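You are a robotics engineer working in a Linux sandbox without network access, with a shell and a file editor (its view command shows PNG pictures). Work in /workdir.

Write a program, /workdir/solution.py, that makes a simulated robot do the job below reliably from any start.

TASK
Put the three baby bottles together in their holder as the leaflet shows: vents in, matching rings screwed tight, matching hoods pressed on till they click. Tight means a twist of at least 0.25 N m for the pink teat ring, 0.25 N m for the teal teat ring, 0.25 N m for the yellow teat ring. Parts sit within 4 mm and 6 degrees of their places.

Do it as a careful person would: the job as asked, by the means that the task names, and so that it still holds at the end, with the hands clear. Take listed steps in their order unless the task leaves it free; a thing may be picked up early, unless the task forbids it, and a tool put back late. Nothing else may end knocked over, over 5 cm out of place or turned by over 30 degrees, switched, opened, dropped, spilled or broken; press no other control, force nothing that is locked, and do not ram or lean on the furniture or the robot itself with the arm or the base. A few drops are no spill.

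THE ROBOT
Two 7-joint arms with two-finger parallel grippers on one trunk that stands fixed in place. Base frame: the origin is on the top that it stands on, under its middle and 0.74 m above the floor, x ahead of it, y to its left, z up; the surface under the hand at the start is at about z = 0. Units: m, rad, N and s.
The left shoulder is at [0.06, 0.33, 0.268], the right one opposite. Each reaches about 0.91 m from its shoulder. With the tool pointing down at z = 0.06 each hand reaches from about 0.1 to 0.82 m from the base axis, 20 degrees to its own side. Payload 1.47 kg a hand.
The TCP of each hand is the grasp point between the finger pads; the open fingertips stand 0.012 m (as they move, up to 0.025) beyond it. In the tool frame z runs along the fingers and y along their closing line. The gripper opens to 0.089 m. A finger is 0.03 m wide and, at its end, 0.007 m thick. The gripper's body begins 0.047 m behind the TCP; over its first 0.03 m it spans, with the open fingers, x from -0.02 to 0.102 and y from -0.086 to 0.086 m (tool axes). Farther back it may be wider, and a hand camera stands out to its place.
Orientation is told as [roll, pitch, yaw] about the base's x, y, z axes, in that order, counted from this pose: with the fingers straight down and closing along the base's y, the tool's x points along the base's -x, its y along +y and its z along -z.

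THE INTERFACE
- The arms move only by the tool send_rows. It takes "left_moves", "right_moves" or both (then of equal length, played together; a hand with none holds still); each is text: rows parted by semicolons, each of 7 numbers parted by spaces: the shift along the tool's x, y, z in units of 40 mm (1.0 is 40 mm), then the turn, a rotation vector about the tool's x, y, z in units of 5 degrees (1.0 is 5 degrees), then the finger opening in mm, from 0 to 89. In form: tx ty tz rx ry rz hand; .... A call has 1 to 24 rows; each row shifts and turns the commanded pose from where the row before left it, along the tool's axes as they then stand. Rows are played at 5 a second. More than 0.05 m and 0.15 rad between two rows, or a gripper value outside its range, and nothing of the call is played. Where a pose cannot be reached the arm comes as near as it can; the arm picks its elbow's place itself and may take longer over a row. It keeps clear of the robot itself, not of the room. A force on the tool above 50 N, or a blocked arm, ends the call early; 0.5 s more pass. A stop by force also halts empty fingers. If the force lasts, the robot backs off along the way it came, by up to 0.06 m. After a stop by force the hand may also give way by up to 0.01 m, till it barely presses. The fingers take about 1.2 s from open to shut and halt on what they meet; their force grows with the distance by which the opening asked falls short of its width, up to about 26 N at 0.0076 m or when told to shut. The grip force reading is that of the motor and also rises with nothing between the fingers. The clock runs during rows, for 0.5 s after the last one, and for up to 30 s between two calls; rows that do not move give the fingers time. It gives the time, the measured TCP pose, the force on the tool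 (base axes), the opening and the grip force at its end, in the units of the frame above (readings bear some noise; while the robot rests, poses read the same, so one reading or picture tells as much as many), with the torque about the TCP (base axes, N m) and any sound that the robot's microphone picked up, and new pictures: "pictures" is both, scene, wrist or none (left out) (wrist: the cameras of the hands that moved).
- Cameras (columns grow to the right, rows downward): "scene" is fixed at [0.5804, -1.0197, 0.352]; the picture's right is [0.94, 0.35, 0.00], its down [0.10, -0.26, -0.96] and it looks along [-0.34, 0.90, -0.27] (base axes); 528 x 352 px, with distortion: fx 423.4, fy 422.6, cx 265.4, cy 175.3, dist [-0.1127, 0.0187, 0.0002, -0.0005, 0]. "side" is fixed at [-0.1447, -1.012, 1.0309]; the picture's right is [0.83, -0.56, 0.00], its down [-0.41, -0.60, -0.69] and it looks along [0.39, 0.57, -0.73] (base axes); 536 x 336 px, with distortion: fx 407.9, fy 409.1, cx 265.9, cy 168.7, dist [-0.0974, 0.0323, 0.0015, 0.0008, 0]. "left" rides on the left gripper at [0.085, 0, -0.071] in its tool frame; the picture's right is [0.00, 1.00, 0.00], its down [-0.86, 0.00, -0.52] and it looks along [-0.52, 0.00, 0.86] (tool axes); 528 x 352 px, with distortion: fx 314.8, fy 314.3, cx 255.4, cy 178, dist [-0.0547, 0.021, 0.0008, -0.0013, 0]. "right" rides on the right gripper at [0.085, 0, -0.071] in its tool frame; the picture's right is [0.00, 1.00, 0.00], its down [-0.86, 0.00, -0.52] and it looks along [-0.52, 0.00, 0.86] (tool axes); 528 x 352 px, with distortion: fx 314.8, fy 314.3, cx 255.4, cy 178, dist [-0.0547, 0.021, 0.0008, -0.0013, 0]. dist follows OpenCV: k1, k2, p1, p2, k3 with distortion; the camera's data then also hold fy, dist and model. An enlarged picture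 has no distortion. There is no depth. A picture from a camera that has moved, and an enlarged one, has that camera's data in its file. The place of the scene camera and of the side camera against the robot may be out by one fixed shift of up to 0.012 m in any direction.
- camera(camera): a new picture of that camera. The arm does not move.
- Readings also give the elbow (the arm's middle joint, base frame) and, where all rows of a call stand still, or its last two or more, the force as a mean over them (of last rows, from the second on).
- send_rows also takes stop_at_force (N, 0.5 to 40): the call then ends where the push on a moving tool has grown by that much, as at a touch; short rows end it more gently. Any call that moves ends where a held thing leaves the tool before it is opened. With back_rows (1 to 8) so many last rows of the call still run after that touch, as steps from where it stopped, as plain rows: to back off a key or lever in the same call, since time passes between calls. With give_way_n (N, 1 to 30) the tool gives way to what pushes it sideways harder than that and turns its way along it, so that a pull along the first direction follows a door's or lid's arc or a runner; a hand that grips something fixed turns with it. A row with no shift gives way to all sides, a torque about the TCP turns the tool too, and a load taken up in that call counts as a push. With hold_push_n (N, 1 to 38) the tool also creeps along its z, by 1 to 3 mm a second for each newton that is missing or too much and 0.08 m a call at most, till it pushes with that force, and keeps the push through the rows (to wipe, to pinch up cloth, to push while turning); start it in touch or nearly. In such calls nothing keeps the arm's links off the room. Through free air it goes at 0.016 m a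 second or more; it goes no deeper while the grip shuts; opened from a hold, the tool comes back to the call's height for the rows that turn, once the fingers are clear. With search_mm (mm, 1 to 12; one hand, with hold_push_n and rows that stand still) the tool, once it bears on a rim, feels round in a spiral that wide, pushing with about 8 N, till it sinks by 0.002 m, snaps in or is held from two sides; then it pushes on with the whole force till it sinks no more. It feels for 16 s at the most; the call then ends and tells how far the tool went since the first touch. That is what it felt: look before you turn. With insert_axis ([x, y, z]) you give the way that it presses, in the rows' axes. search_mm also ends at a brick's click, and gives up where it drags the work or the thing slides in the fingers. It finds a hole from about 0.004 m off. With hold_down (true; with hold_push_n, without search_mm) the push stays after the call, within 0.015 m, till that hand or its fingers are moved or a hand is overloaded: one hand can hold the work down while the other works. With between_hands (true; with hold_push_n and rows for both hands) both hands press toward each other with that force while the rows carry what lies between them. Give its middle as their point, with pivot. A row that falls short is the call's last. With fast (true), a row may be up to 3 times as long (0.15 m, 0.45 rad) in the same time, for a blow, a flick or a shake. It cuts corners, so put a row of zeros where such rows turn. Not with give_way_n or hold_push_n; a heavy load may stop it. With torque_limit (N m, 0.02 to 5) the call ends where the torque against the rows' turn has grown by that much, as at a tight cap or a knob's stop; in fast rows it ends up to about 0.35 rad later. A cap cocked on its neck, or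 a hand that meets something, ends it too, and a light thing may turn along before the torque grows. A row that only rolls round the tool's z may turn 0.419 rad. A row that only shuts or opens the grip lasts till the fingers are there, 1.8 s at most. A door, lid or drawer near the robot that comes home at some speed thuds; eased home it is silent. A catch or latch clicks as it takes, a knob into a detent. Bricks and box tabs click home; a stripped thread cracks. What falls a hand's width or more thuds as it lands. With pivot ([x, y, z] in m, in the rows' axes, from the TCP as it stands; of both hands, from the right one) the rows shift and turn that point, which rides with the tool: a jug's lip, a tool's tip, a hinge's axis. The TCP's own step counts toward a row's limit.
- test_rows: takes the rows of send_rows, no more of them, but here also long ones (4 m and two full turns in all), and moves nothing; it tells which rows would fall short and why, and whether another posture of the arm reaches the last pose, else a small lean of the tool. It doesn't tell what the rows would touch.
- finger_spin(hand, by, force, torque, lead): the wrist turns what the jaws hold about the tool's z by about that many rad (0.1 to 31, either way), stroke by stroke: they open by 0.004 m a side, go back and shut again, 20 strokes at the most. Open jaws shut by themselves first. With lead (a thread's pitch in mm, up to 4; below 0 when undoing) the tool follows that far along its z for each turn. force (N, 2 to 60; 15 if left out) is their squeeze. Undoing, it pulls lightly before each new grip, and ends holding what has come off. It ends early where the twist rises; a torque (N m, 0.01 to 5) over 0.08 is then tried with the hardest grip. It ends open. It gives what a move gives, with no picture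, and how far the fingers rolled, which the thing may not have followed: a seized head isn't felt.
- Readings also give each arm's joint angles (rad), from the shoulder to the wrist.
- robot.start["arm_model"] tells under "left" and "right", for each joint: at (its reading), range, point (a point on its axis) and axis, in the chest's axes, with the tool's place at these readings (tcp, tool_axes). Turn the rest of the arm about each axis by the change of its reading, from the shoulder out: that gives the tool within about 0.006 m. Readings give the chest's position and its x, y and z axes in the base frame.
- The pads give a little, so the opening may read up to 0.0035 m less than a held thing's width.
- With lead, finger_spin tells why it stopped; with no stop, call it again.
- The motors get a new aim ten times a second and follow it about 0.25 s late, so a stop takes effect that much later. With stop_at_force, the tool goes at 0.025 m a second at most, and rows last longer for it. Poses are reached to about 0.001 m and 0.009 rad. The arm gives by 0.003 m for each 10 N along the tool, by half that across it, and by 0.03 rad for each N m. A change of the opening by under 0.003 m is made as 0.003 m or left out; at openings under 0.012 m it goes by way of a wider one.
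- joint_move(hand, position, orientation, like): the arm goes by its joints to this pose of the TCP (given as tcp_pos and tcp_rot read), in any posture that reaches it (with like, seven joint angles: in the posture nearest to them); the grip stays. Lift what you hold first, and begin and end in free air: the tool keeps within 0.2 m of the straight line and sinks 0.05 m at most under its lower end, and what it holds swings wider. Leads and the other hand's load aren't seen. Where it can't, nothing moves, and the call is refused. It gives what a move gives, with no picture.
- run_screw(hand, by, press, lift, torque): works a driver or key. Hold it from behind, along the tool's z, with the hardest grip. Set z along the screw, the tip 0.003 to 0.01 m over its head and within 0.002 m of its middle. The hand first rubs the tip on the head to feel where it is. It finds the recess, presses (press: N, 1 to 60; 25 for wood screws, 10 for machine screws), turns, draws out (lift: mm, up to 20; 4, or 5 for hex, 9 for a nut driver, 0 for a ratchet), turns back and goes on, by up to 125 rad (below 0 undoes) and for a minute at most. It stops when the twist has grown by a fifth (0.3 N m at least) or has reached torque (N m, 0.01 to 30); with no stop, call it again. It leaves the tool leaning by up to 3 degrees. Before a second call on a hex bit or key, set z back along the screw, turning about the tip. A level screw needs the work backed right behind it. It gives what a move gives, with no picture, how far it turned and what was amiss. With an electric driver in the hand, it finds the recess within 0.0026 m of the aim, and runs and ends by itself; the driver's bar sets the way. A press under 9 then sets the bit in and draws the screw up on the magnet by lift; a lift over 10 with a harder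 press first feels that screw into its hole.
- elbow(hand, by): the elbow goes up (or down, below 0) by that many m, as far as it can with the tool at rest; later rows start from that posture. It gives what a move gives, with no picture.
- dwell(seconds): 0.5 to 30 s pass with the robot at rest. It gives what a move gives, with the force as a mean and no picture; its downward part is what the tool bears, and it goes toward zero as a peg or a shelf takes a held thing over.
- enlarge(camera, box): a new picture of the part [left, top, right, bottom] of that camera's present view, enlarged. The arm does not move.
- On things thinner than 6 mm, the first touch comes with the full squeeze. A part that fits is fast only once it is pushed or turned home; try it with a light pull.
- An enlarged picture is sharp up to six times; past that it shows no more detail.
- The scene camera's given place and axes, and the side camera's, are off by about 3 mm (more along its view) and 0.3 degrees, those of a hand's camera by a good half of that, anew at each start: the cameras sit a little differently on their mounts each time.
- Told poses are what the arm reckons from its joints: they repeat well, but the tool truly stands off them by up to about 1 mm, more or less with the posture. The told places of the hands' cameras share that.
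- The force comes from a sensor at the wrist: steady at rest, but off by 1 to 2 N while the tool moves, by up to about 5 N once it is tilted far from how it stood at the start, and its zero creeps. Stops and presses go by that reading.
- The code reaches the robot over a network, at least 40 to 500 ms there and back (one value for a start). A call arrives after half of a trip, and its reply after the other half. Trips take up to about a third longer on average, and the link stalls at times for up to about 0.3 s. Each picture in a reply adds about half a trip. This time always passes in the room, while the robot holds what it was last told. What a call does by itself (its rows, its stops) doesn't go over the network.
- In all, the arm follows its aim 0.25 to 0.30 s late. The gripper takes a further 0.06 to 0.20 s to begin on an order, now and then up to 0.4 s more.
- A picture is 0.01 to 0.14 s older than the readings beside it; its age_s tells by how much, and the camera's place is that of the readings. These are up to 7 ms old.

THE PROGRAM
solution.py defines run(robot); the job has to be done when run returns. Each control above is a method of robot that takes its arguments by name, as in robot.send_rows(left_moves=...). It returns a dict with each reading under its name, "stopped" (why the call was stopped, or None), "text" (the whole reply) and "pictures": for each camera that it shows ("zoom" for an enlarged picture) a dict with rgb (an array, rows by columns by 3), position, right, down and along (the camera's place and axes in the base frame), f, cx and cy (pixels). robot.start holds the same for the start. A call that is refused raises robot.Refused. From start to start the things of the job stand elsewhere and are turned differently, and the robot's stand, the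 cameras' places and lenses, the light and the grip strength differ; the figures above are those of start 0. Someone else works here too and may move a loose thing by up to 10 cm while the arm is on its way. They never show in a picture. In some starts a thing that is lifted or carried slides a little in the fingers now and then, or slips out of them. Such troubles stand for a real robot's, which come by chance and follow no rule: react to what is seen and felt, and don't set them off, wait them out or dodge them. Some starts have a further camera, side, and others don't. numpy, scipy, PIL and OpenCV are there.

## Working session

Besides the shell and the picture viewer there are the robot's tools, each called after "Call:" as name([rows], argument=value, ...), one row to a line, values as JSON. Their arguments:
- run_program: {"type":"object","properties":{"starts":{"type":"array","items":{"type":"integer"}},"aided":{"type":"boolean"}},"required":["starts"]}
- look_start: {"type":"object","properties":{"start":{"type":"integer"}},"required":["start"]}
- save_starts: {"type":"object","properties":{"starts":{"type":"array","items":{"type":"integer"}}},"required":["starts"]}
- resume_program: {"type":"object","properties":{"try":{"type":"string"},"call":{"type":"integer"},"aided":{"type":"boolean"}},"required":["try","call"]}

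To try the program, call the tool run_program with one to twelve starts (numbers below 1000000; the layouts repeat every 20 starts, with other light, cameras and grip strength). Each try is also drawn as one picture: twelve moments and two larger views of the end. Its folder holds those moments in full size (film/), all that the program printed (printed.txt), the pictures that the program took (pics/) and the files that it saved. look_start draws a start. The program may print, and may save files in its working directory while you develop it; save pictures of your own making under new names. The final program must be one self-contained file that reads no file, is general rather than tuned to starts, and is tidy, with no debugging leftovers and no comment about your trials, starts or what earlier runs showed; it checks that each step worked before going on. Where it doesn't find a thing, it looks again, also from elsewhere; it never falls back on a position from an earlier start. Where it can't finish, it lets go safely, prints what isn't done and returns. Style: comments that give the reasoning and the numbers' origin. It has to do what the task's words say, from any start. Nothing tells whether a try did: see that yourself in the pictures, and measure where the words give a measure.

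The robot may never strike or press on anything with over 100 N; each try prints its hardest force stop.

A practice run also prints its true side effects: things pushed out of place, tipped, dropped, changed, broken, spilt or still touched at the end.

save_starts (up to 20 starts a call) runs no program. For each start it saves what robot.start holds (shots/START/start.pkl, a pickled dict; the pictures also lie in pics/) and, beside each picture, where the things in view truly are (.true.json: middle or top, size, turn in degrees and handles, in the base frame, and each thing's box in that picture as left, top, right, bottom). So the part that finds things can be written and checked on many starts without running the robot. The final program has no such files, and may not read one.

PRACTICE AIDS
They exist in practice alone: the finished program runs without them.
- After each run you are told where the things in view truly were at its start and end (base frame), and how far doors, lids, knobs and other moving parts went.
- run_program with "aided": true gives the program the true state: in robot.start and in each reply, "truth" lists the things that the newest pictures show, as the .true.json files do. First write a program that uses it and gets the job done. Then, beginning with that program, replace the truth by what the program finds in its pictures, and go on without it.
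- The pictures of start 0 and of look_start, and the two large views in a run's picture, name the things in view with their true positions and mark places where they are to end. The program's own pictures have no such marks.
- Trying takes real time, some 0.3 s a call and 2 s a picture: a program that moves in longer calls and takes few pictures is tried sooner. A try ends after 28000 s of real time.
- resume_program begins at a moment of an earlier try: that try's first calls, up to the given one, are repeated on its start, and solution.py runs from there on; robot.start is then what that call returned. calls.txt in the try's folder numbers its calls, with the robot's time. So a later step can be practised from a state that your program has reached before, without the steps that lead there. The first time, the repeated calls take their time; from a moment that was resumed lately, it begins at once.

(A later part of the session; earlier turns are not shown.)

```bash
cd /workdir; wc -l src/*.py; cat src/30_things.py
```

```text
    68 src/10_geometry.py
   179 src/20_arms.py
   262 src/30_things.py
   404 src/40_vision.py
   309 src/50_motion.py
   261 src/60_eyes.py
   283 src/70_plans.py
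   346 src/80_job.py
  2112 total
# ----------------------------------------------------------------------------- the things of the job

# What a pixel may show. OWN stands for a part's own colour, RIM for the strip round its outline.
UNKNOWN, TABLE, PLAIN, CLEAR, OWN, RIM = range(6)
PAINT = {"pink": 6, "teal": 7, "yellow": 8, "blue": 9}
COLOURS = ("pink", "teal", "yellow")


class Shape:
    """A solid of revolution. Its z runs up its axis, from its lowest point as it is assembled.
    pieces: convex slices, each (its look, [(z, radius), ...]), measured in enlarged pictures.
    waist: where the pads take it: its z and its width there, how far that lies in from the
        fingertips at most, and how far below it they may reach without touching the table.
    rests: the tilts, in degrees, at which it can lie on the table.
    seat: the height of its lowest point when it has been set in its place on the holder.
    entry: from how far above that it can meet anything on its way in."""

    CELL, SPAN = 0.0005, 0.07

    def __init__(self, name, pieces, waist, rests, seat, entry):
        self.name, self.waist, self.rests, self.seat, self.entry = name, waist, np.radians(rests), seat, entry
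        around = heading(np.arange(32) * np.pi / 16)
        self.pieces = [(look, np.vstack([r * around + z * UP for z, r in rings])) for look, rings in pieces]
        self.profile = np.vstack([rings for _, rings in pieces])
        self.height, self.radius = self.profile.max(0)
        self.bound = np.hypot(self.height / 2, self.radius)
        # Signed distances in the half plane (z, radius), as a table.
        rows, cols = int((self.height + 2 * self.SPAN) / self.CELL), int((self.radius + self.SPAN) / self.CELL)
        z, r = np.arange(rows) * self.CELL - self.SPAN, np.arange(cols) * self.CELL
        inside = (r < self.radius_at(z)[:, None]).astype(np.uint8)
        self.table = self.CELL * (cv2.distanceTransform(1 - inside, cv2.DIST_L2, 5)
                                  - cv2.distanceTransform(inside, cv2.DIST_L2, 5))

    def radius_at(self, z):
        return np.interp(z, *self.profile.T, left=0, right=0)

    def postures(self, tilts=None, count=16):
        """(tilt, towards) for each of its rests, or of these tilts, at so many headings."""
        return [(tilt, towards) for tilt in (self.rests if tilts is None else tilts)
                for towards in np.arange(count if np.sin(tilt) > 0.3 else 1) * 2 * np.pi / count]

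    def lowest(self, tilt):
        """Height of its lowest point over its base point."""
        return (self.profile @ [np.cos(tilt), -np.sin(tilt)]).min()


BOTTLE = Shape("bottle", [(OWN, [(0, 0.0255), (0.003, 0.028), (0.080, 0.028)]),
                          (CLEAR, [(0.080, 0.0275), (0.093, 0.027), (0.106, 0.0215)]),
                          (CLEAR, [(0.106, 0.0215), (0.118, 0.0215)])],
               waist=(0.078, 0.056, 0.0145, 1), rests=(0, 90, 180), seat=0.008, entry=0.024)
VENT = Shape("vent", [(OWN, [(0, 0.004), (0.061, 0.004)]),
                      (OWN, [(0.061, 0.004), (0.0862, 0.0178), (0.0935, 0.0178)]),
                      (OWN, [(0.0935, 0.021), (0.1027, 0.021)])],
             waist=(0.0985, 0.042, 0.009, 1), rests=(79, 10, 180), seat=0.032, entry=0.094)
RING = Shape("teat ring", [(OWN, [(0, 0.0285), (0.0145, 0.0285)]),
                           (OWN, [(0.0145, 0.0258), (0.023, 0.026), (0.0255, 0.024)]),
                           (PLAIN, [(0.0255, 0.0185), (0.032, 0.0185), (0.043, 0.007)]),
                           (PLAIN, [(0.043, 0.006), (0.057, 0.006), (0.0605, 0.003)])],
             waist=(0.011, 0.057, 0.008, 0.008), rests=(0, 90, 120), seat=0.1185, entry=0.017)
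HOOD = Shape("hood", [(OWN, [(0, 0.0288), (0.024, 0.0288), (0.0475, 0.0197), (0.0515, 0.015)])],
             waist=(0.016, 0.0575, 0.0115, 0.012), rests=(0, 90, 112, 180), seat=0.130, entry=0.02)
SHAPES = (BOTTLE, VENT, RING, HOOD)  # in the leaflet's order
RING_HOME = 0.1135  # the height of a ring's foot once it is screwed down


class Part:
    """A bottle, vent, ring or hood, and where it is believed to be."""

    def __init__(self, shape, colour, base=(0, 0, 0), axis=UP):
        self.shape, self.colour, self.paint = shape, colour, PAINT[colour]
        self.base, self.axis = np.array(base, float), unit(axis)
        self.paints, self.hollow = [self.paint], shape is BOTTLE
        self.seen = False  # is its place known?
        self.resting = True  # does it rest on something level, in one of its usual ways?
        self.fast = False  # has it been screwed tight or clicked on?
        self.pinch = np.zeros(3)  # along which line it is squeezed oval, and by what share of its width

    def __str__(self):
        return f"{self.colour} {self.shape.name}"

    def at(self, z):
        return self.base + z * self.axis

    @property
    def middle(self):
        return self.at(self.shape.height / 2)

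    @property
    def tilt(self):
        return angle_between(self.axis, UP)

    def copy(self, base=None, axis=None, resting=True):
        part = Part(self.shape, self.colour, self.base if base is None else base, self.axis if axis is None else axis)
        part.resting = resting
        return part

    def rested(self, tilt, towards=0.0, spot=(0, 0, 0)):
        """A copy that rests on the table with its middle over a spot."""
        axis = heading(towards) * np.sin(tilt) + UP * np.cos(tilt)
        return self.copy(spot - axis * [1, 1, 0] * self.shape.height / 2 - UP * self.shape.lowest(tilt), axis)

    def spheres(self):
        """Spheres (x, y, z, radius) on its axis that cover it."""
        shape, z = self.shape, np.linspace(0.008, self.shape.height - 0.008, 7)
        radii = np.maximum(shape.radius_at(z - 0.006), shape.radius_at(z + 0.006)) + 0.001
        return np.column_stack([self.base + z[:, None] * self.axis, radii])

    def put(self, like):
        self.base, self.axis, self.resting, self.seen = like.base.copy(), like.axis.copy(), like.resting, True

    def move(self, shift, spin=(0, 0, 0)):
        """Shift it, and spin it about its middle."""
        middle, self.axis = self.middle + shift, turn(spin) @ self.axis
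        self.base = middle - self.axis * self.shape.height / 2

    def freedom(self):
        """How far a fit may shift and turn it: axes, and the six spreads along and about them.
        What stands flat keeps its height and stays level."""
        axes = frame_about(self.axis)
        axes = axes_from_xz(np.cross(axes[:, 1], UP), UP)
        if not self.resting:
            return axes, [0.02, 0.02, 0.02, 0.3, 0.3, 0.3]
        if abs(self.axis[2]) > 0.9999:
            return axes, [0.03, 0.03, 0.0002, 1e-5, 1e-5, 1e-5]
        return axes, [0.03, 0.03, 0.002, 0.02 + 0.2 * self.axis[2] ** 2, 0.04, 0.6]

    def pieces(self):
        axes = frame_about(self.axis)
        axes -= np.outer(self.pinch, unit(self.pinch) @ axes)
        return [(self.paint if look == OWN else look, self.base + points @ axes.T) for look, points in self.shape.pieces]

    def distance(self, points):
        shape = self.shape
        out = norm(points - self.middle) - shape.bound
        near = out < shape.SPAN
        d = points[near] - self.base
        z = d @ self.axis
        row = np.clip((z + shape.SPAN) / shape.CELL + 0.5, 0, len(shape.table) - 1).astype(int)
        col = np.minimum(norm(d - z[:, None] * self.axis) / shape.CELL + 0.5, shape.table.shape[1] - 1)
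        out[near] = np.maximum(out[near], shape.table[row, col.astype(int)])
        return out


class Hold(Part):
    """A part as it sits at the fingers, placed in the tool's frame. Its axis leans from the tool's
    -z towards the camera by lean, and its point at height z lies at (x, depth) in that frame."""

    def __init__(self, part, lean, z, x, depth, width):
        axis = np.array([np.sin(lean), 0, -np.cos(lean)])
        super().__init__(part.shape, part.colour, np.array([x, 0, depth]) - z * axis, axis)
        self.part, self.lean, self.z, self.width = part, lean, z, width
        self.tries = 0  # how often it has been on its way to be set down

    @classmethod
    def by_waist(cls, part, lean):
        """A leaning finger's lower corner would meet the table before a low waist lay on the pad.
        The waist is then shifted towards that corner, 15 mm from the pad's middle."""
        z, width, inset, room = part.shape.waist
        if part.shape is BOTTLE and abs(lean) > np.pi / 2:  # from its foot's end, its waist is out of reach
            z = 0.03
        sin, cos = max(abs(np.sin(lean)), 0.01), max(np.cos(lean), 0.3)
        across = np.clip(0.015 - 0.4 * room / sin, 0, 0.009)
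        inset = np.clip((room - (0.015 - across) * sin) / cos, 0.005, inset)
        return cls(part, lean, z, -np.sign(lean) * across, finger_reach(width) - inset, width)

    @classmethod
    def by_tube(cls, vent, lean):
        """A vent by its 8 mm tube, near the pads' corner that has to clear the table when it lies.
        The pads end 4 mm short of the cone."""
        across = 0.010 * np.clip(4 * (VENT.rests[0] - abs(lean)), -1, 1)
        return cls(vent, lean, 0.042 + across, np.sign(lean) * across, finger_reach(0.008) - 0.005, 0.008)

    def tool_poses(self, part, spins):
        """The parts are round, so the tool may stand at any spin about a part's axis."""
        R = frame_about(part.axis) @ turn(UP * spins[:, None]) @ frame_about(self.axis).T
        return part.base - R @ self.base, R

    def tool_pose(self, part, near):
        """Of these poses, the one whose axes are nearest to the given ones."""
        now = near @ self.axis
        R = turn(unit(np.cross(now, part.axis)) * angle_between(now, part.axis)) @ near
        return part.base - R @ self.base, R

    def carried(self, p, R, slide=0.006):
        """The part in the room when the tool is at (p, R). It can slide and swing in the pads'
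        plane; out of it, it only seems to move, by the camera's own error."""
        part = self.copy(p + R @ self.base, R @ self.axis)
        part.pinch = R @ self.pinch
        part.freedom = lambda: (R, [slide, 0.0005, slide, 0.005, slide / 0.03, 0.005])
        return part


class Fixture:
    """A white thing made of boxes that stands level. Its x runs along its length.
    BOXES: (middle, half sizes, lean about x), measured in pictures; it is searched for by the first."""

    BOXES, CORNER = (), 0.0
    YAWS, NEAREST = (0, 180), 0.05  # it is searched for at these turns (degrees), from this x on
    SUPPORT = 0.4  # the share of its outline that has to show; a likeness elsewhere has less
    paint, paints, hollow = PLAIN, (), True

    def __init__(self, place=(0, 0), yaw=0.0):
        self.base, self.yaw = np.array([place[0], place[1], 0.0]), yaw

    def __str__(self):
        return type(self).__name__.lower()

    @property
    def middle(self):
        return self.base

    @property
    def axes(self):
        return turn(UP * self.yaw)

    def to_world(self, points):
        return self.base + np.asarray(points, float) @ self.axes.T

    def move(self, shift, spin=(0, 0, 0)):
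        self.base, self.yaw = self.base + shift * np.array([1, 1, 0]), self.yaw + spin[2]

    def freedom(self):
        return np.eye(3), [0.03, 0.03, 1e-5, 1e-5, 1e-5, 0.2]

    def boxes(self):
        axes = self.axes
        return [(self.base + axes @ middle, axes @ turn([lean, 0, 0]), np.array(half)) for middle, half, lean in self.BOXES]

    def pieces(self):
        arc = heading((np.arange(16) + 0.5) * np.pi / 8)
        signs = np.vstack([np.sign(arc) + UP, np.sign(arc) - UP])
        return [(PLAIN, middle + (signs * (half - self.CORNER * (1 - UP)) + self.CORNER * np.vstack([arc, arc])) @ axes.T)
                for middle, axes, half in self.boxes()]

    def distance(self, points):
        return np.min([box_distance(points, *box) for box in self.boxes()], 0)


class Holder(Fixture):
    BOXES, CORNER = [((0, 0, 0.016), (0.128, 0.042, 0.016), 0)], 0.01
    WELLS = (-0.086, 0.0, 0.086)
    paints = [PAINT[colour] for colour in COLOURS]  # on its labels
    order = None  # the colours of its wells, once the labels are read

    def well(self, colour):
        return self.to_world([self.WELLS[self.order.index(colour)], 0, 0])


class Stand(Fixture):
    BOXES = [((0, 0, 0.101), (0.107, 0.032, 0.002), 0), ((0, 0, 0.002), (0.11, 0.042, 0.002), 0),
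             ((-0.105, 0, 0.052), (0.002, 0.032, 0.05), 0), ((0.105, 0, 0.052), (0.002, 0.032, 0.05), 0)]


class Leaflet(Fixture):
    BOXES = [((0, 0, 0.002), (0.21, 0.0965, 0.002), 0), ((0, -0.003, 0.1325), (0.21, 0.002, 0.161), -0.61)]
    YAWS, NEAREST, SUPPORT = (-120, -58), 0.4, 0.3  # it faces the robot; its back is against a white wall

    def wall_distance(self, points):
        """The leaflet stands with its back to a wall."""
        return self.base[0] + 0.08 - points[..., 0]
```

```bash
cd /workdir; cat /tmp/t8.py; cat /tmp/ed1.py; cat tools/build.sh; ls runs
```

```text
import sys; sys.path.insert(0,'/workdir/tools')
from top import *
for f in sys.argv[1:]:
    D=pickle.load(open('/workdir/runs/'+f,'rb')); j=job(D['post'] if 'post' in D else D['scene']); t=time.process_time(); j.work(); print(f,'%ds'%(time.process_time()-t),' '.join(j.o)[:400])
import re
def sub(f,a,b,n=1):
    s=open('/workdir/src/'+f).read(); assert s.count(a)==n,(f,a,s.count(a)); open('/workdir/src/'+f,'w').write(s.replace(a,b))
if __name__=='__main__':
  # arms
  sub('20_arms.py','FULLY_OPEN = 0.089\n','FULLY_OPEN = 0.089\nJOINT_WEIGHTS = np.array([1.5, 1.5, 1.0, 1.0, 0.6, 0.6, 0.35])  # how much of the arm each joint swings\n')
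  sub('50_motion.py','\n\nJOINT_WEIGHTS = np.array([1.5, 1.5, 1.0, 1.0, 0.6, 0.6, 0.35])  # how much of the arm each joint swings\n','')
  sub('20_arms.py','''    def room(self, q):''','''    def elbow_rise(self, q):
        """The upward share of the direction in which the elbow stands off the line from shoulder to wrist."""
        shoulder, elbow, wrist = np.swapaxes(self._chain(q)[2][:, 1::2], 0, 1)
        line = unit(wrist - shoulder)
        return unit(np.cross(line, np.cross(elbow - shoulder, line)))[:, 2]

    def room(self, q):''')
  # things
  sub('30_things.py',"SHAPES = (BOTTLE, VENT, RING, HOOD)  # in the leaflet's order\n","SHAPES = (BOTTLE, VENT, RING, HOOD)  # in the leaflet's order\nRING_HOME = 0.1135  # the height of a ring's foot once it is screwed down\n")
  sub('80_job.py',"RING_HOME = 0.1135  # the height of a tight ring's foot\n\n\n","")
  # vision
  sub('40_vision.py','''    way, middle = unit(camera - points), points.mean(0)
''','''    way, far, middle = unit(camera - points), norm(camera - points), points.mean(0)
''')
  sub('40_vision.py','''                walked += np.maximum(1.3 * gap, 0.004)''','''                walked = np.minimum(walked + np.maximum(1.3 * gap, 0.004), far)''')
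  sub('40_vision.py','''        return points[good], across[good], np.sum((edge - points) * across, 1)[good], np.sum(labels[:, half + 3] != UNKNOWN)''',
  '''        # A teat's outline is lost against a white background.
        lost = (looks == PLAIN) & inside[:, half + 3] & isinstance(thing, Part)
        looked = np.sum((labels[:, half + 3] != UNKNOWN) & ~lost)
        return points[good], across[good], np.sum((edge - points) * across, 1)[good], looked''')
  sub('40_vision.py','''            apart = all(thing.distance(core).min() > -0.002 for thing in others if resting or not thing.hollow)''',
  '''            apart = all(thing.distance(core).min() > -0.002 for thing in others
                        if not (guess.hollow and thing.paint == PAINT["blue"]) and (resting or not thing.hollow))''')
  # eyes
  sub('60_eyes.py','''        most = edge_support([view], best) + 0.15
        for swing in (0, 0.25, -0.25, 0.55, -0.55) if most < 0.8 else ():''','''        most = max(edge_support([view], best) + 0.2, 0.5)  # a change has to fit clearly better
        for swing in (0, 0.25, -0.25, 0.55, -0.55) if most < 0.9 else ():''')
  sub('60_eyes.py','''        if near < least * looked or norm(fitted[0].base - stack[0].base) > 0.006:
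            return False
        for part in stack:
            part.base[:2] = fitted[0].base[:2]
''','''        shift = (fitted[0].base - stack[0].base) * [1, 1, 0]
        if len(views) == 1:  # the more one view slants, the less it tells about the distance
            sight = unit(stack[-1].middle - views[0].position) * [1, 1, 0]
            shift -= sight * (shift @ sight)
        if near < least * looked or norm(shift) > 0.006:
            return False
        for part in stack:
            part.base = part.base + shift
''')
  sub('60_eyes.py','''        holder.base, holder.yaw = fitted.base, fitted.yaw
        return True
''','''        if not scene.stacks[colour]:
            holder.base, holder.yaw = fitted.base, fitted.yaw
        return True
''')
  # motion
  sub('80_job.py','''class Replan(Trouble):
    """Things are about where they were, but not quite as the plan had them; no survey is needed."""


''','')
  sub('50_motion.py','''class Mast(Fixture):''','''class Replan(Trouble):
    """Things are about where they were, but the plan won't do; no survey is needed."""


class Mast(Fixture):''')
  sub('50_motion.py','''        self.heard = ""  # the sounds so far
''','''        self.unreached = {h: [] for h in HANDS}  # postures from which the robot would not go on
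        self.heard = ""  # the sounds so far
''')
  sub('50_motion.py','''        # The spheres are some 5 mm fatter than the links, which shows where the arm folds up.
        for late, early in ((link >= 5, link <= 2), (link == 8, (link == 3) | (link == 4))):
            gap = np.minimum(gap, 0.012 + sphere_gaps(centres[:, late], radii[late], centres[:, early], radii[early]))
''','''        # The spheres are some 5 mm fatter than the links, which shows where the arm folds up;
        # from its own column, though, the robot keeps 10 mm more than they do.
        for late, early, leeway in ((link >= 5, link <= 1, -0.003), (link >= 5, link == 2, 0.012),
                                    (link == 8, (link == 3) | (link == 4), 0.012)):
            gap = np.minimum(gap, leeway + sphere_gaps(centres[:, late], radii[late], centres[:, early], radii[early]))
''')
  sub('50_motion.py','''        """By how much each posture is clear enough for travelling."""
        things, table, robot = self.gaps(hand, q, self.tool_spheres(hand))
        return np.minimum.reduce([things - self.THING_GAP, (table - self.TRAVEL_HEIGHT) / 3, robot - self.ROBOT_GAP])
''','''        """By how much each posture is clear enough for travelling. The elbow has to be up, too:
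        joint_move swaps a posture in which it rises by less than about a quarter for another one."""
        things, table, robot = self.gaps(hand, q, self.tool_spheres(hand))
        return np.minimum.reduce([things - self.THING_GAP, (table - self.TRAVEL_HEIGHT) / 3, robot - self.ROBOT_GAP,
                                  (self.arms[hand].elbow_rise(q) - 0.28) / 10])
''')
  sub('50_motion.py','''            limits = self.arms[hand].limits
''','''            sample[5] = max(sample[5], min(start[5], goal[5], 0.4))  # the wrist is not flipped without need
            limits = self.arms[hand].limits
''')
  s=open('/workdir/src/50_motion.py').read()
  a=s.index('    def legs(self'); b=s.index('    def travel(self')
  s=s[:a]+'''    def legs(self, hand, a, b, bow):
        """Split a joint move till each leg is one that joint_move takes as it is: the tool within
        bow of its chord (0.2 m are allowed) and 0.035 m under its lower end (0.05 m are allowed).
        It also tips a load the shortest way from its first slant to its last, whatever the joints do."""
        share = np.linspace(0, 1, 11)[:, None]
        p, R = self.arms[hand].pose(a + (b - a) * share)
        chord, slant = (x[0] + (x[-1] - x[0]) * share for x in (p, R[:, 2]))
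        if (norm(p - chord).max() < bow and p[:, 2].min() > min(p[0, 2], p[-1, 2]) - 0.035
                and not (self.load[hand] and (angle_between(R[:, 2], slant).max() > 0.08 or abs(b[6] - a[6]) > 2.5))):
            return [b]
        return self.legs(hand, a, (a + b) / 2, bow) + self.legs(hand, (a + b) / 2, b, bow)

'''+s[b:]
  a=s.index('    def leg(self'); b=s.index('    def parked(self')
  s=s[:a]+'''    def leg(self, hand, q):
        """One joint move. With a load the robot refuses some, near a straight wrist; the tool is then
        led along the same path by rows. Tells whether the arm has come to about that posture."""
        arm, start = self.arms[hand], self.joints(hand)
        p, R = arm.pose(q)
        try:
            self.call("joint_move", hand=hand, position=p.tolist(), like=q.tolist(),
                      orientation=Rotation.from_matrix(R @ TOOL_DOWN).as_euler("xyz").tolist())
        except self.robot.Refused:
            if not self.load[hand]:
                return False
            count = int(np.abs(q - start) @ [1, 1, 1, 1, 0.4, 0.4, 0.4] / 0.04) + 2  # within a row's limits
            self.trace(hand, list(zip(*arm.pose(np.linspace(start, q, count)[1:]))))
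        now, axes = self.pose(hand)
        there = not self.state["stopped"] and norm(now - p) < 0.005 and norm(turn_between(axes, R)) < 0.05
        self.aim[hand] = (p, R) if there else (now, axes)
        if self.state["stopped"]:
            raise Trouble(f"the {hand} arm was stopped: {self.state['stopped']}")
        return there and np.abs(self.joints(hand) - q).max() < 0.5

'''+s[b:]
  open('/workdir/src/50_motion.py','w').write(s)
  sub('50_motion.py','''        if stopped or norm(now - p) > 0.003 or norm(turn_between(axes, R)) > 0.05:
            raise Trouble(f"the {hand} hand did not get there: {stopped or 'out of reach'}")
''','''        if stopped:
            raise Trouble(f"the {hand} hand was stopped: {stopped}")
        if norm(now - p) > 0.003 or norm(turn_between(axes, R)) > 0.05:
            self.unreached[hand].append(self.joints(hand))
            raise Replan(f"the {hand} hand can't get there")
''')
  # plans
  sub('70_plans.py','''        good &= (things > 0.0025)''','''        for posture in mover.unreached[hand]:
            good &= np.abs(q - posture).max(1) > 0.25
        good &= (things > 0.0025)''')
  sub('70_plans.py','''        cost += self.whim * self.mover.random.uniform()''','''        cost += 0.5 * (q[:, 5] < 0.3) + self.whim * self.mover.random.uniform()''')
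  # job
  sub('80_job.py','''        if abs(self.mover.opening(hand) - hold.width + 0.001) > 0.004:  # the pads give up to 3.5 mm
''','''        # The pads give up to 3.5 mm, and a hood's thin wall as much again.
        if not 0.85 * hold.width - 0.003 < self.mover.opening(hand) < hold.width + 0.003:
''')
  sub('80_job.py','''        if hanging:
            self.look(hand, seat.middle, colour)  # a tube that has met the rim swings aside
        elif colour:
''','''        if colour and not hanging:
''')
  s=open('/workdir/src/80_job.py').read()
  a=s.index('        turned, start = 0.0, ring.base[2]'); b=s.index('    def take_places')
  s=s[:a]+'''        turned, start = 0.0, ring.base[2]
        while turned < 8 * np.pi:  # the thread has 1.4 turns, and up to one more may pass before it takes
            free, zero = mover.force(hand)[2], self.twist(hand, ring)
            self.close_on(hand, way.hold)
            mover.press(hand, 5, free, deepest=p[2] - 0.008)
            angle, tight = self.turn_ring(hand, ring, stroke, zero)
            turned += angle
            ring.base[2] = RING_HOME if tight else max(start - self.PITCH * turned, RING_HOME)
            if tight:
                return self.withdraw()
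            mover.grip(hand, way.opening)
            p = way.hold.tool_pose(ring, R)[0]
            back = arc(p, R, ring.base, np.linspace(angle, 0, int(abs(angle) / 0.12) + 2))
            if mover.trace(hand, list(zip(*back)), stop_at_force=8):
                raise Trouble(f"the {hand} hand has met something by the {ring}")
            if norm(mover.pose(hand)[0] - p) > 0.002:
                mover.slide(hand, p, R)
        raise Trouble(f"the {ring} does not tighten")

'''+s[b:]
  a=s.index('    def swing(self'); b=s.index('    def click(self')
  s=s[:a]+'''    def swing(self, hand, ring, angle, **options):
        """Swing the tool clockwise about a ring, sinking with the thread. Gives how far it went."""
        mover = self.mover
        before, angles = mover.pose(hand)[1], np.linspace(0, angle, int(angle / 0.1) + 2)[1:]
        p, R = arc(*mover.aim[hand], ring.base, angles)
        stopped = mover.trace(hand, list(zip(p - UP * self.PITCH * angles[:, None], R)), **options)
        if (stopped and "torque" not in stopped) or mover.opening(hand) < RING.waist[1] - 0.004:
            raise Trouble(f"the grip on the {ring} is lost")
        return -(before @ turn_between(before, mover.pose(hand)[1]))[2]

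    def turn_ring(self, hand, ring, stroke, zero):
        """One stroke; gives how far it went and whether the ring is tight. Once the ring is down, the
        twist grows by 0.08 N m for each 0.1 rad, which is as far as a stop overruns, so the last of it
        is done in small steps. A stop also slackens the arm: the twist tells only after such a step."""
        turned, easy = 0.0, 1
        while turned < stroke - 0.03:
            if easy > 1:
                angle, easy = self.swing(hand, ring, stroke - turned, torque_limit=0.08), 0
            else:
                angle, twist = self.swing(hand, ring, 0.04), self.twist(hand, ring) - zero
                if twist >= self.TIGHT:
                    return turned + angle, True
                easy = easy + 1 if twist < 0.11 else 0
            turned += angle
            if angle < 0.005:  # the arm is at the end of its reach
                break
        return turned, False

'''+s[b:]
  open('/workdir/src/80_job.py','w').write(s)
#!/bin/bash
cd /workdir; cat src/[0-9]*.py "$@" > solution.py
002_start0
003_start0
004_start0
005_start0
006_start0
007_start0
008_start0
009_start0
010_start0
010_start1
010_start10
010_start11
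010_start2
010_start3
010_start4
010_start5
010_start6
010_start7
010_start8
010_start9
011_start12
011_start13
011_start14
011_start15
011_start16
011_start17
011_start18
011_start19
012_start0
013_start0
014_start0
015_start0
016_start0
017_start0
018_start0
019_start0
020_start0
021_start0
022_start0
023_start0
024_start0
024_start1
024_start10
024_start12
024_start13
024_start15
024_start19
024_start2
024_start3
024_start4
024_start5
024_start9
025_start4
026_start4
027_start4
028_start4
029_start12
030_start0
030_start12
030_start3
030_start6
030_start7
030_start9
031_start1
031_start10
031_start11
031_start13
031_start14
031_start15
031_start17
031_start18
031_start2
031_start4
031_start5
031_start8
032_start1
032_start12
032_start14
032_start15
032_start16
032_start19
032_start4
033_start15
033_start19
033_start21
033_start23
033_start24
033_start25
033_start32
033_start34
033_start39
033_start4
```

```bash
cd /workdir; cat src/70_plans.py
```

```text
# ----------------------------------------------------------------------------- planning

# A way to have the hand at a part. part: as it then stands; (p, R): the tool's pose there;
# back, q: the corners of the empty hand's path from p back to where it hovers, and its postures;
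# lift, q_lifted: the corners of the loaded hand's path from p on, and the posture at its end.
Way = namedtuple("Way", "cost hand hold part p R opening back q lift q_lifted")

SPINS = np.radians(np.arange(0, 360, 15))
LEANS = np.radians([0, 180] + [sign * lean for lean in (15, 30, 40, 50, 60, 72, 87, 110, 135) for sign in (-1, 1)])


def way_back(p, R, opening, slant=None):
    """The empty hand comes in along its own axis over the last 65 mm, which takes the fingertips
    past the tallest part. Gives where that begins and where it hovers before, at travel height,
    both counted from p. Unless a slant is given, it comes down so that the part stays in view."""
    spheres, near = hand_spheres(opening), -0.065 * R[..., 2]
    slant = unit(UP - R[..., 2] if slant is None else slant)
    lowest = (p + near)[..., 2] + (R[..., 2, :] @ spheres[:, :3].T - spheres[:, 3]).min(-1)
    rise = np.maximum((Mover.TRAVEL_HEIGHT - lowest) / np.maximum(slant[..., 2], 0.5), 0.03)
    return np.stack([near, near + slant * rise[..., None]])


def stations(corners):
    """Points along the lines between corners, closer at each line's start."""
    return np.stack([corners[0]] + [a + (b - a) * k for a, b in zip(corners, corners[1:])
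                                    for k in (0.12, 0.27, 0.43, 0.6, 0.8, 1)], -2)


def arc(p, R, centre, angles):
    """Poses swung clockwise, as seen from above, about the upright through centre."""
    swing = turn(-UP * np.asarray(angles)[:, None])
    return centre + (swing @ (p - centre)[..., None, :, None])[..., 0], swing @ R[..., None, :, :]


class Planner:
    """Chooses hands, holds and postures for the scene as it stands. A cost of 1 is as bad as a
    tool that leans by 1 rad. The arm that is not being planned for is taken as parked.
    whim: a random cost of up to this much for each hold, so that a failed plan is not repeated."""

    CROWD = 0.2  # m: how far from its work a leaning hand can meet a loose part

    def __init__(self, mover, whim=0.0):
        self.mover, self.scene, self.whim, self.known = mover, mover.scene, whim, {}

    def along(self, hand, q, p, R, spheres, skip, close):
        """Follow paths (p, R)[path, station] from postures q. Gives the postures and a cost at each
        station, infinite where it won't do. The things in close are those being worked on, whose
        places are known to a millimetre; the others get 2.5 mm at least, and 20 mm if they can."""
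        mover, arm, shape = self.mover, self.mover.arms[hand], p.shape[:2]
        p, R = p.reshape(-1, 3), np.broadcast_to(R, shape + (3, 3)).reshape(-1, 3, 3)
        q, good = arm.follow(p, R, np.repeat(q, shape[1], 0), steps=9)
        things, table, robot = mover.gaps(hand, q, spheres, [skip, *close], mover.body(other(hand), mover.parked(other(hand))))
        points = p[:, None] + spheres[:, :3] @ np.swapaxes(R, 1, 2)
        for thing in close:
            good &= (thing.distance(points) - spheres[:, 3]).min(1) > 0.001
        for posture in mover.unreached[hand]:
            good &= np.abs(q - posture).max(1) > 0.25
        good &= (things > 0.0025) & (table > 0.002) & (robot > 0.01) & (arm.room(q) > 0)
        tight = np.clip(1 - np.array([things / 0.02, robot / 0.04, arm.room(q) / 0.3]), 0, 1)
        cost = np.where(good, [1.5, 1, 0.5] @ tight ** 2, np.inf).reshape(shape)
        q = q.reshape(shape + (7,))
        # Near a singular posture the joints race, and the robot would not follow as reckoned.
        cost[:, 1:] += np.where(np.abs(np.diff(q, axis=1)).max(2) > 0.6, np.inf, 0)
        return q, cost

    def ways(self, hand, hold, part, gape, under=(), lift=None, slant=None, spins=SPINS):
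        """The ways for a hand to come to a part with its fingers wider by gape, and if a lift is
        given, to go along that with the part; the best first."""
        opening, shut = hold.width + gape, hand_spheres(hold.width)
        # Round an upright part the spins are squared to the holder, whose wells leave little room.
        p, R = hold.tool_poses(part, spins + self.scene.holder.yaw * (part.tilt < 0.1))
        points = p[:, None] + shut[:, :3] @ np.swapaxes(R, 1, 2)
        free = (np.minimum(self.scene.distance(points, [hold.part]), points[..., 2]) - shut[:, 3]).min(1) > 0.001
        q, index = self.mover.arms[hand].solve(p[free], R[free], (0, 0.7, -0.7), (1, -1)) if free.any() else ((), ())
        if not len(q):
            return []
        p, R = p[free][index], R[free][index]
        back = way_back(p, R, opening, slant)
        postures, cost = self.along(hand, q, stations([p, *(p + back)]), R[:, None], hand_spheres(opening),
                                    hold.part, [part, *under])
        cost, lifted = cost.max(1), q
        if lift is not None:
            path, more = self.along(hand, q, stations([p + step for step in lift]), R[:, None], shut, hold.part, under)
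            cost, lifted = np.maximum(cost, more.max(1)), path[:, -1]
        # Best are an upright tool, level jaws, an upright elbow, a plain wrist and a short way there.
        cost += angle_between(R[..., 2], -UP) ** 2 + 2 * R[:, 2, 1] ** 2 + np.abs(q) @ [0, 0, 0.15, 0, 0.08, 0, 0.03]
        cost += 0.04 * norm((q - self.mover.joints(hand)) * JOINT_WEIGHTS) + 30 * (0.02 - gape)
        cost += 0.5 * (q[:, 5] < 0.3) + self.whim * self.mover.random.uniform()
        return [Way(cost[i], hand, hold, part, p[i], R[i], opening, back[:, i], postures[i], lift, lifted[i])
                for i in np.argsort(cost) if cost[i] < np.inf]

    def gaps_along(self, part, path, skip):
        """The gaps between a part's spheres and the other things as it is shifted along a path."""
        spheres, steps = part.spheres(), np.vstack([np.linspace(a, b, 40) for a, b in zip(path, path[1:])])
        return self.scene.distance(spheres[:, :3] + steps[:, None], skip) - spheres[:, 3]

    def lifts(self, part, skip):
        """Paths that take a part up to travel height: straight up, or else drawn out from under
        something first. It may touch things at the start, but what has come clear has to stay so,
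        by 10 mm if possible: the stand tips at a touch that the wrist can't feel."""
        spheres = part.spheres()
        top = UP * max(part.shape.entry + 0.05, Mover.TRAVEL_HEIGHT - (spheres[:, 2] - spheres[:, 3]).min())
        straight, paths = [0 * UP, top], []
        for path in [straight] + [[0 * UP, 0.008 * UP, 0.008 * UP + out, top + out] for far in (0.03, 0.06, 0.09, 0.12)
                                  for out in far * heading(SPINS[::2])]:
            gaps = self.gaps_along(part, path, skip)
            nearest = gaps[gaps < np.maximum.accumulate(gaps) - 0.002].min(initial=0.01)
            if path is straight and nearest == 0.01:
                return [straight]
            if nearest > 0.004:
                paths.append((norm(path[-1] - top) - 15 * nearest, path))
        if not paths and part.axis[2] > 0.9:  # what seems to be above an upright part is a hole that it stands in
            return [straight]
        return [path for _, path in sorted(paths, key=lambda pair: pair[0])[:5]]

    def carrying(self, hand, hold, pose, under=()):
        """The ways to take a part up from a pose, which are also those to set it down there."""
        if under and hold.shape is VENT:
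            pose = self.over_rim(hold, pose)
            if pose.base[2] > VENT.seat + 0.025:  # that would be dropping it
                return []
        found = []
        for lift, gape in itertools.product(self.lifts(pose, [hold.part, *under]), (0.02, 0.011)):
            if not found or (found[0].cost > 1.5 and gape < 0.02):
                found = sorted(found + self.ways(hand, hold, pose, gape, under, lift), key=lambda way: way.cost)
        return found

    @staticmethod
    def over_rim(hold, seat):
        """The fingers reach below a vent's flange, so it is let go where they clear the bottle's
        rim by 3 mm, and slides home by its weight."""
        pads = hand_spheres(hold.width)
        pads = pads[pads[:, 2] > -0.02]
        lowest = seat.base[2] + ((pads[:, :3] - hold.base) @ hold.axis - pads[:, 3]).min()
        return seat.copy(seat.base + UP * max(BOTTLE.seat + BOTTLE.height + 0.003 - lowest, 0))

    def transfer(self, part, start, end, under=(), hold=Hold.by_waist):
        """Ways to pick a part up at start with a hold that also lets it be put at end, or None."""
        def options(hand, lean, pose, below):
            key = hand, hold, lean, part, pose
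                self.known[key] = self.carrying(hand, hold(part, lean), pose, below)

        def blind(lean):  # a vent whose flange faces the camera hides its tube
            return 0.8 * (part.shape is VENT and 0.4 < lean < 1.3)

        def least_cost(lean):
            return (abs(lean) - start.tilt) ** 2 + (abs(lean) - end.tilt) ** 2 + blind(lean)

        best, cost = None, 7.0
        for lean, hand in itertools.product(sorted(LEANS, key=least_cost), HANDS):
            # Between them the two ends always cost some 0.4 more than their leaning does.
            if least_cost(lean) + 0.4 < cost and self.known.get((hand, hold, lean, part, end), True):
                picks = options(hand, lean, start, ())
                puts = picks and options(hand, lean, end, under)
                if puts and picks[0].cost + puts[0].cost + blind(lean) < cost:
                    best, cost = picks, picks[0].cost + puts[0].cost + blind(lean)
        return best

    def table_poses(self, part):
        """Poses on free spots of the table that both arms reach; its usual way of resting first."""
        spots = np.array([(x, y, 0) for x in np.arange(0.14, 0.53, 0.025) for y in np.arange(-0.35, 0.36, 0.025)])
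        room = self.scene.distance(spots + 0.02 * UP, [part])
        score, chosen = np.minimum(room, 0.11) - 0.12 * norm(spots - [0.33, 0, 0]) - (room < 0.05), []
        for point in self.scene.crowded:
            score -= 0.2 * (norm((spots - point)[:, :2]) < self.CROWD)
        for i in np.argsort(-score):
            if score[i] > -0.5 and len(chosen) < 5 and all(norm(spots[i] - spot) > 0.1 for spot in chosen):
                chosen.append(spots[i])
        for tilt, spot in itertools.product(part.shape.rests[:1 if part.shape is VENT else 2], chosen):
            for towards in SPINS[::4] if tilt else [0]:
                pose = part.rested(tilt, towards, spot)
                if (self.scene.distance(pose.spheres()[:, :3], [part]) - pose.spheres()[:, 3]).min() > 0.015:
                    yield pose

    def direct(self, part, seat, under):
        return self.transfer(part, part, seat, under)

    def detour(self, part, seat, under, hold=Hold.by_waist):
        """Ways to pick a part up and lay it on the table so that it can be taken to its seat."""
        for pose in self.table_poses(part):
            picks = self.transfer(part, part, pose, hold=hold)
            if picks and self.transfer(part, pose, seat, under):
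                return picks

    def detour_by_tube(self, part, seat, under):
        return part.shape is VENT and self.detour(part, seat, under, Hold.by_tube)

    def clearing(self, work):
        """Ways to pick up the nearest loose part that may keep the hands from their work on another."""
        self.scene.crowded = [work.middle] + self.scene.crowded[:1]
        apart = {part: norm((part.middle - work.middle)[:2]) for part in self.scene.loose() if part.seen and part is not work}
        for part in sorted((part for part in apart if apart[part] < self.CROWD), key=apart.get):
            for pose in itertools.islice(self.table_poses(part), 12):
                picks = self.transfer(part, part, pose)
                if picks:
                    return picks

    def laying(self, hand, hold, seat=None, under=()):
        """Ways to lay a held part on the table; if possible so that it can be taken to its seat."""
        first = None
        for pose in self.table_poses(hold.part):
            puts = self.carrying(hand, hold, pose)
            if puts and (seat is None or self.transfer(hold.part, pose, seat, under)):
                return puts
            first = first or puts
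        return first

    def pushing(self, part, seat, under):
        """Ways to slide a part that lies against something out about along its length, with the
        shut fingertips behind one end, 12 mm above its axis. A vent's tip is too low for that."""
        ends = [(-1, part.shape.height + 0.024), (1, -0.024)][:1 if part.shape is VENT else 2]
        holds = [hold(part, lean) for lean in np.radians([-87, -72, 72, 87, -110, 110])
                 for hold in (Hold.by_waist, Hold.by_tube)[:1 + (part.shape is VENT)]]
        for far, (sense, z), aside in itertools.product((0.04, 0.07, 0.11, 0.16), ends if abs(part.axis[2]) < 0.6 else (),
                                                        (0, 0.2, -0.2)):
            shift = sense * far * heading(np.arctan2(part.axis[1], part.axis[0]) + aside)
            gaps, moved = self.gaps_along(part, [0 * UP, shift], [part]), part.copy(part.base + shift)
            if (gaps.min() > min(gaps[0].min(), 0) - 0.003
                    and any(self.carrying(hand, hold, moved) for hold in holds for hand in HANDS)):
                stroke = shift * (1 + 0.01 / far)  # the fingers start 10 mm short of it
                ways = [way for hand in HANDS for lean in np.radians([-110, -87, -72, 72, 87, 110])
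                        for way in self.ways(hand, Hold(part, lean, z, 0, finger_reach(0.012) + 0.012, 0.012), part, 0,
                                             lift=[0 * UP, stroke, shift + 0.01 * UP, shift + 0.12 * UP])]
                if ways:
                    return sorted(ways, key=lambda way: way.cost)

    def pressing(self, stack):
        """Ways to bring the shut fingertips 5 mm over a hood's flat top; if the tool has to lean,
        their lower corner goes over the middle."""
        hood = stack[-1]
        holds = [Hold(hood, lean, HOOD.height, -0.012 * np.sign(lean), finger_reach(0.012) + 0.005, 0.012)
                 for lean in np.radians([0, -15, 15, -30, 30])]
        return sorted((way for hand in HANDS for hold in holds for way in self.ways(hand, hold, hood, 0, stack[:-1])),
                      key=lambda way: way.cost)

    def steadying(self, hand, stack):
        """Ways to hold a bottle from the side, midway between the holder and the ring. The camera
        is out of the other hand's way underneath, where it lets the tool lean by 60 degrees. Close
        to the robot it may have to go on top, or the hand may have to come in from the front."""
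        found = {}
        for spins, slant in itertools.product((SPINS, SPINS + SPINS[1] / 2), (None, UP + heading(0))):
            for lean in np.radians([-60, -48, 60, 75, 88]) if len(found) < 30 else ():
                hold = Hold(stack[0], lean, 0.058, 0, 0.010, BOTTLE.waist[1])
                for way in self.ways(hand, hold, stack[0], 0.012, stack[1:], slant=slant, spins=spins):
                    found.setdefault((lean, *way.p.round(5), round(way.q[0, 2] / 0.7)), way)  # one for each elbow
        return sorted(found.values(), key=lambda way: way.cost - 0.8 * way.hold.lean ** 2 + 0.5 * (way.hold.lean > 0))[:40]

    def screwing(self, stack):
        """A bottle spins in its well, so it takes both hands. Gives plans, the best first: (cost,
        the way of the hand that turns the ring, its stroke in rad, the way of the steadying hand)."""
        ring, plans, angles = stack[-1], [], np.arange(0, 2.1, 0.25)
        steadying = {hand: self.steadying(other(hand), stack) for hand in HANDS}
        for lean, hand in itertools.product(np.radians([0, -15, 15, -30, 30]), HANDS):
            hold = Hold.by_waist(ring, lean)
            ways = self.ways(hand, hold, ring, 0.012, stack[:-1])[:50] if steadying[hand] else []
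            if not ways or (lean and len(plans) > 3):
                continue
            spheres = hand_spheres(ways[0].opening)
            p, R, back = (np.array([getattr(way, name) for way in ways]) for name in ("p", "R", "q"))
            stroke, cost = self.along(hand, back[:, 0], *arc(p, R, ring.base, angles), spheres, ring, stack[:-1])
            centres, radii = self.padded(hand, np.concatenate([stroke, back], 1), spheres)
            for steady in steadying[hand]:
                theirs, their_radii = self.padded(steady.hand, steady.q, hand_spheres(steady.opening))
                gaps = sphere_gaps(centres, radii, theirs[0], their_radii)
                # The turning hand waits at its hover while the other comes in.
                waiting = sphere_gaps(centres[:, -1:], radii, theirs, their_radii).min(1)
                clear = (gaps[:, :len(angles)] > 0.002) & (cost < np.inf)
                length = angles[np.maximum(np.cumprod(clear, 1).sum(1) - 1, 0)]
                length *= (gaps[:, len(angles):].min(1) > 0.002) & (waiting > 0.005)
                total = [way.cost + steady.cost for way in ways] + 1.5 / np.maximum(length, 1e-3)
                best = np.argmin(total)
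                if length[best] > 0:
                    plans.append((total[best], ways[best], length[best], steady))
        return sorted(plans, key=lambda plan: plan[0])

    def padded(self, hand, q, spheres):
        """An arm's spheres, those of its links 8 mm fatter: the robot places its elbow itself."""
        centres, radii = self.mover.arms[hand].spheres(q.reshape(-1, 7), spheres)
        return centres.reshape(q.shape[:-1] + (-1, 3)), radii + 0.008 * (np.arange(len(radii)) < len(ARM_SPHERES))
```

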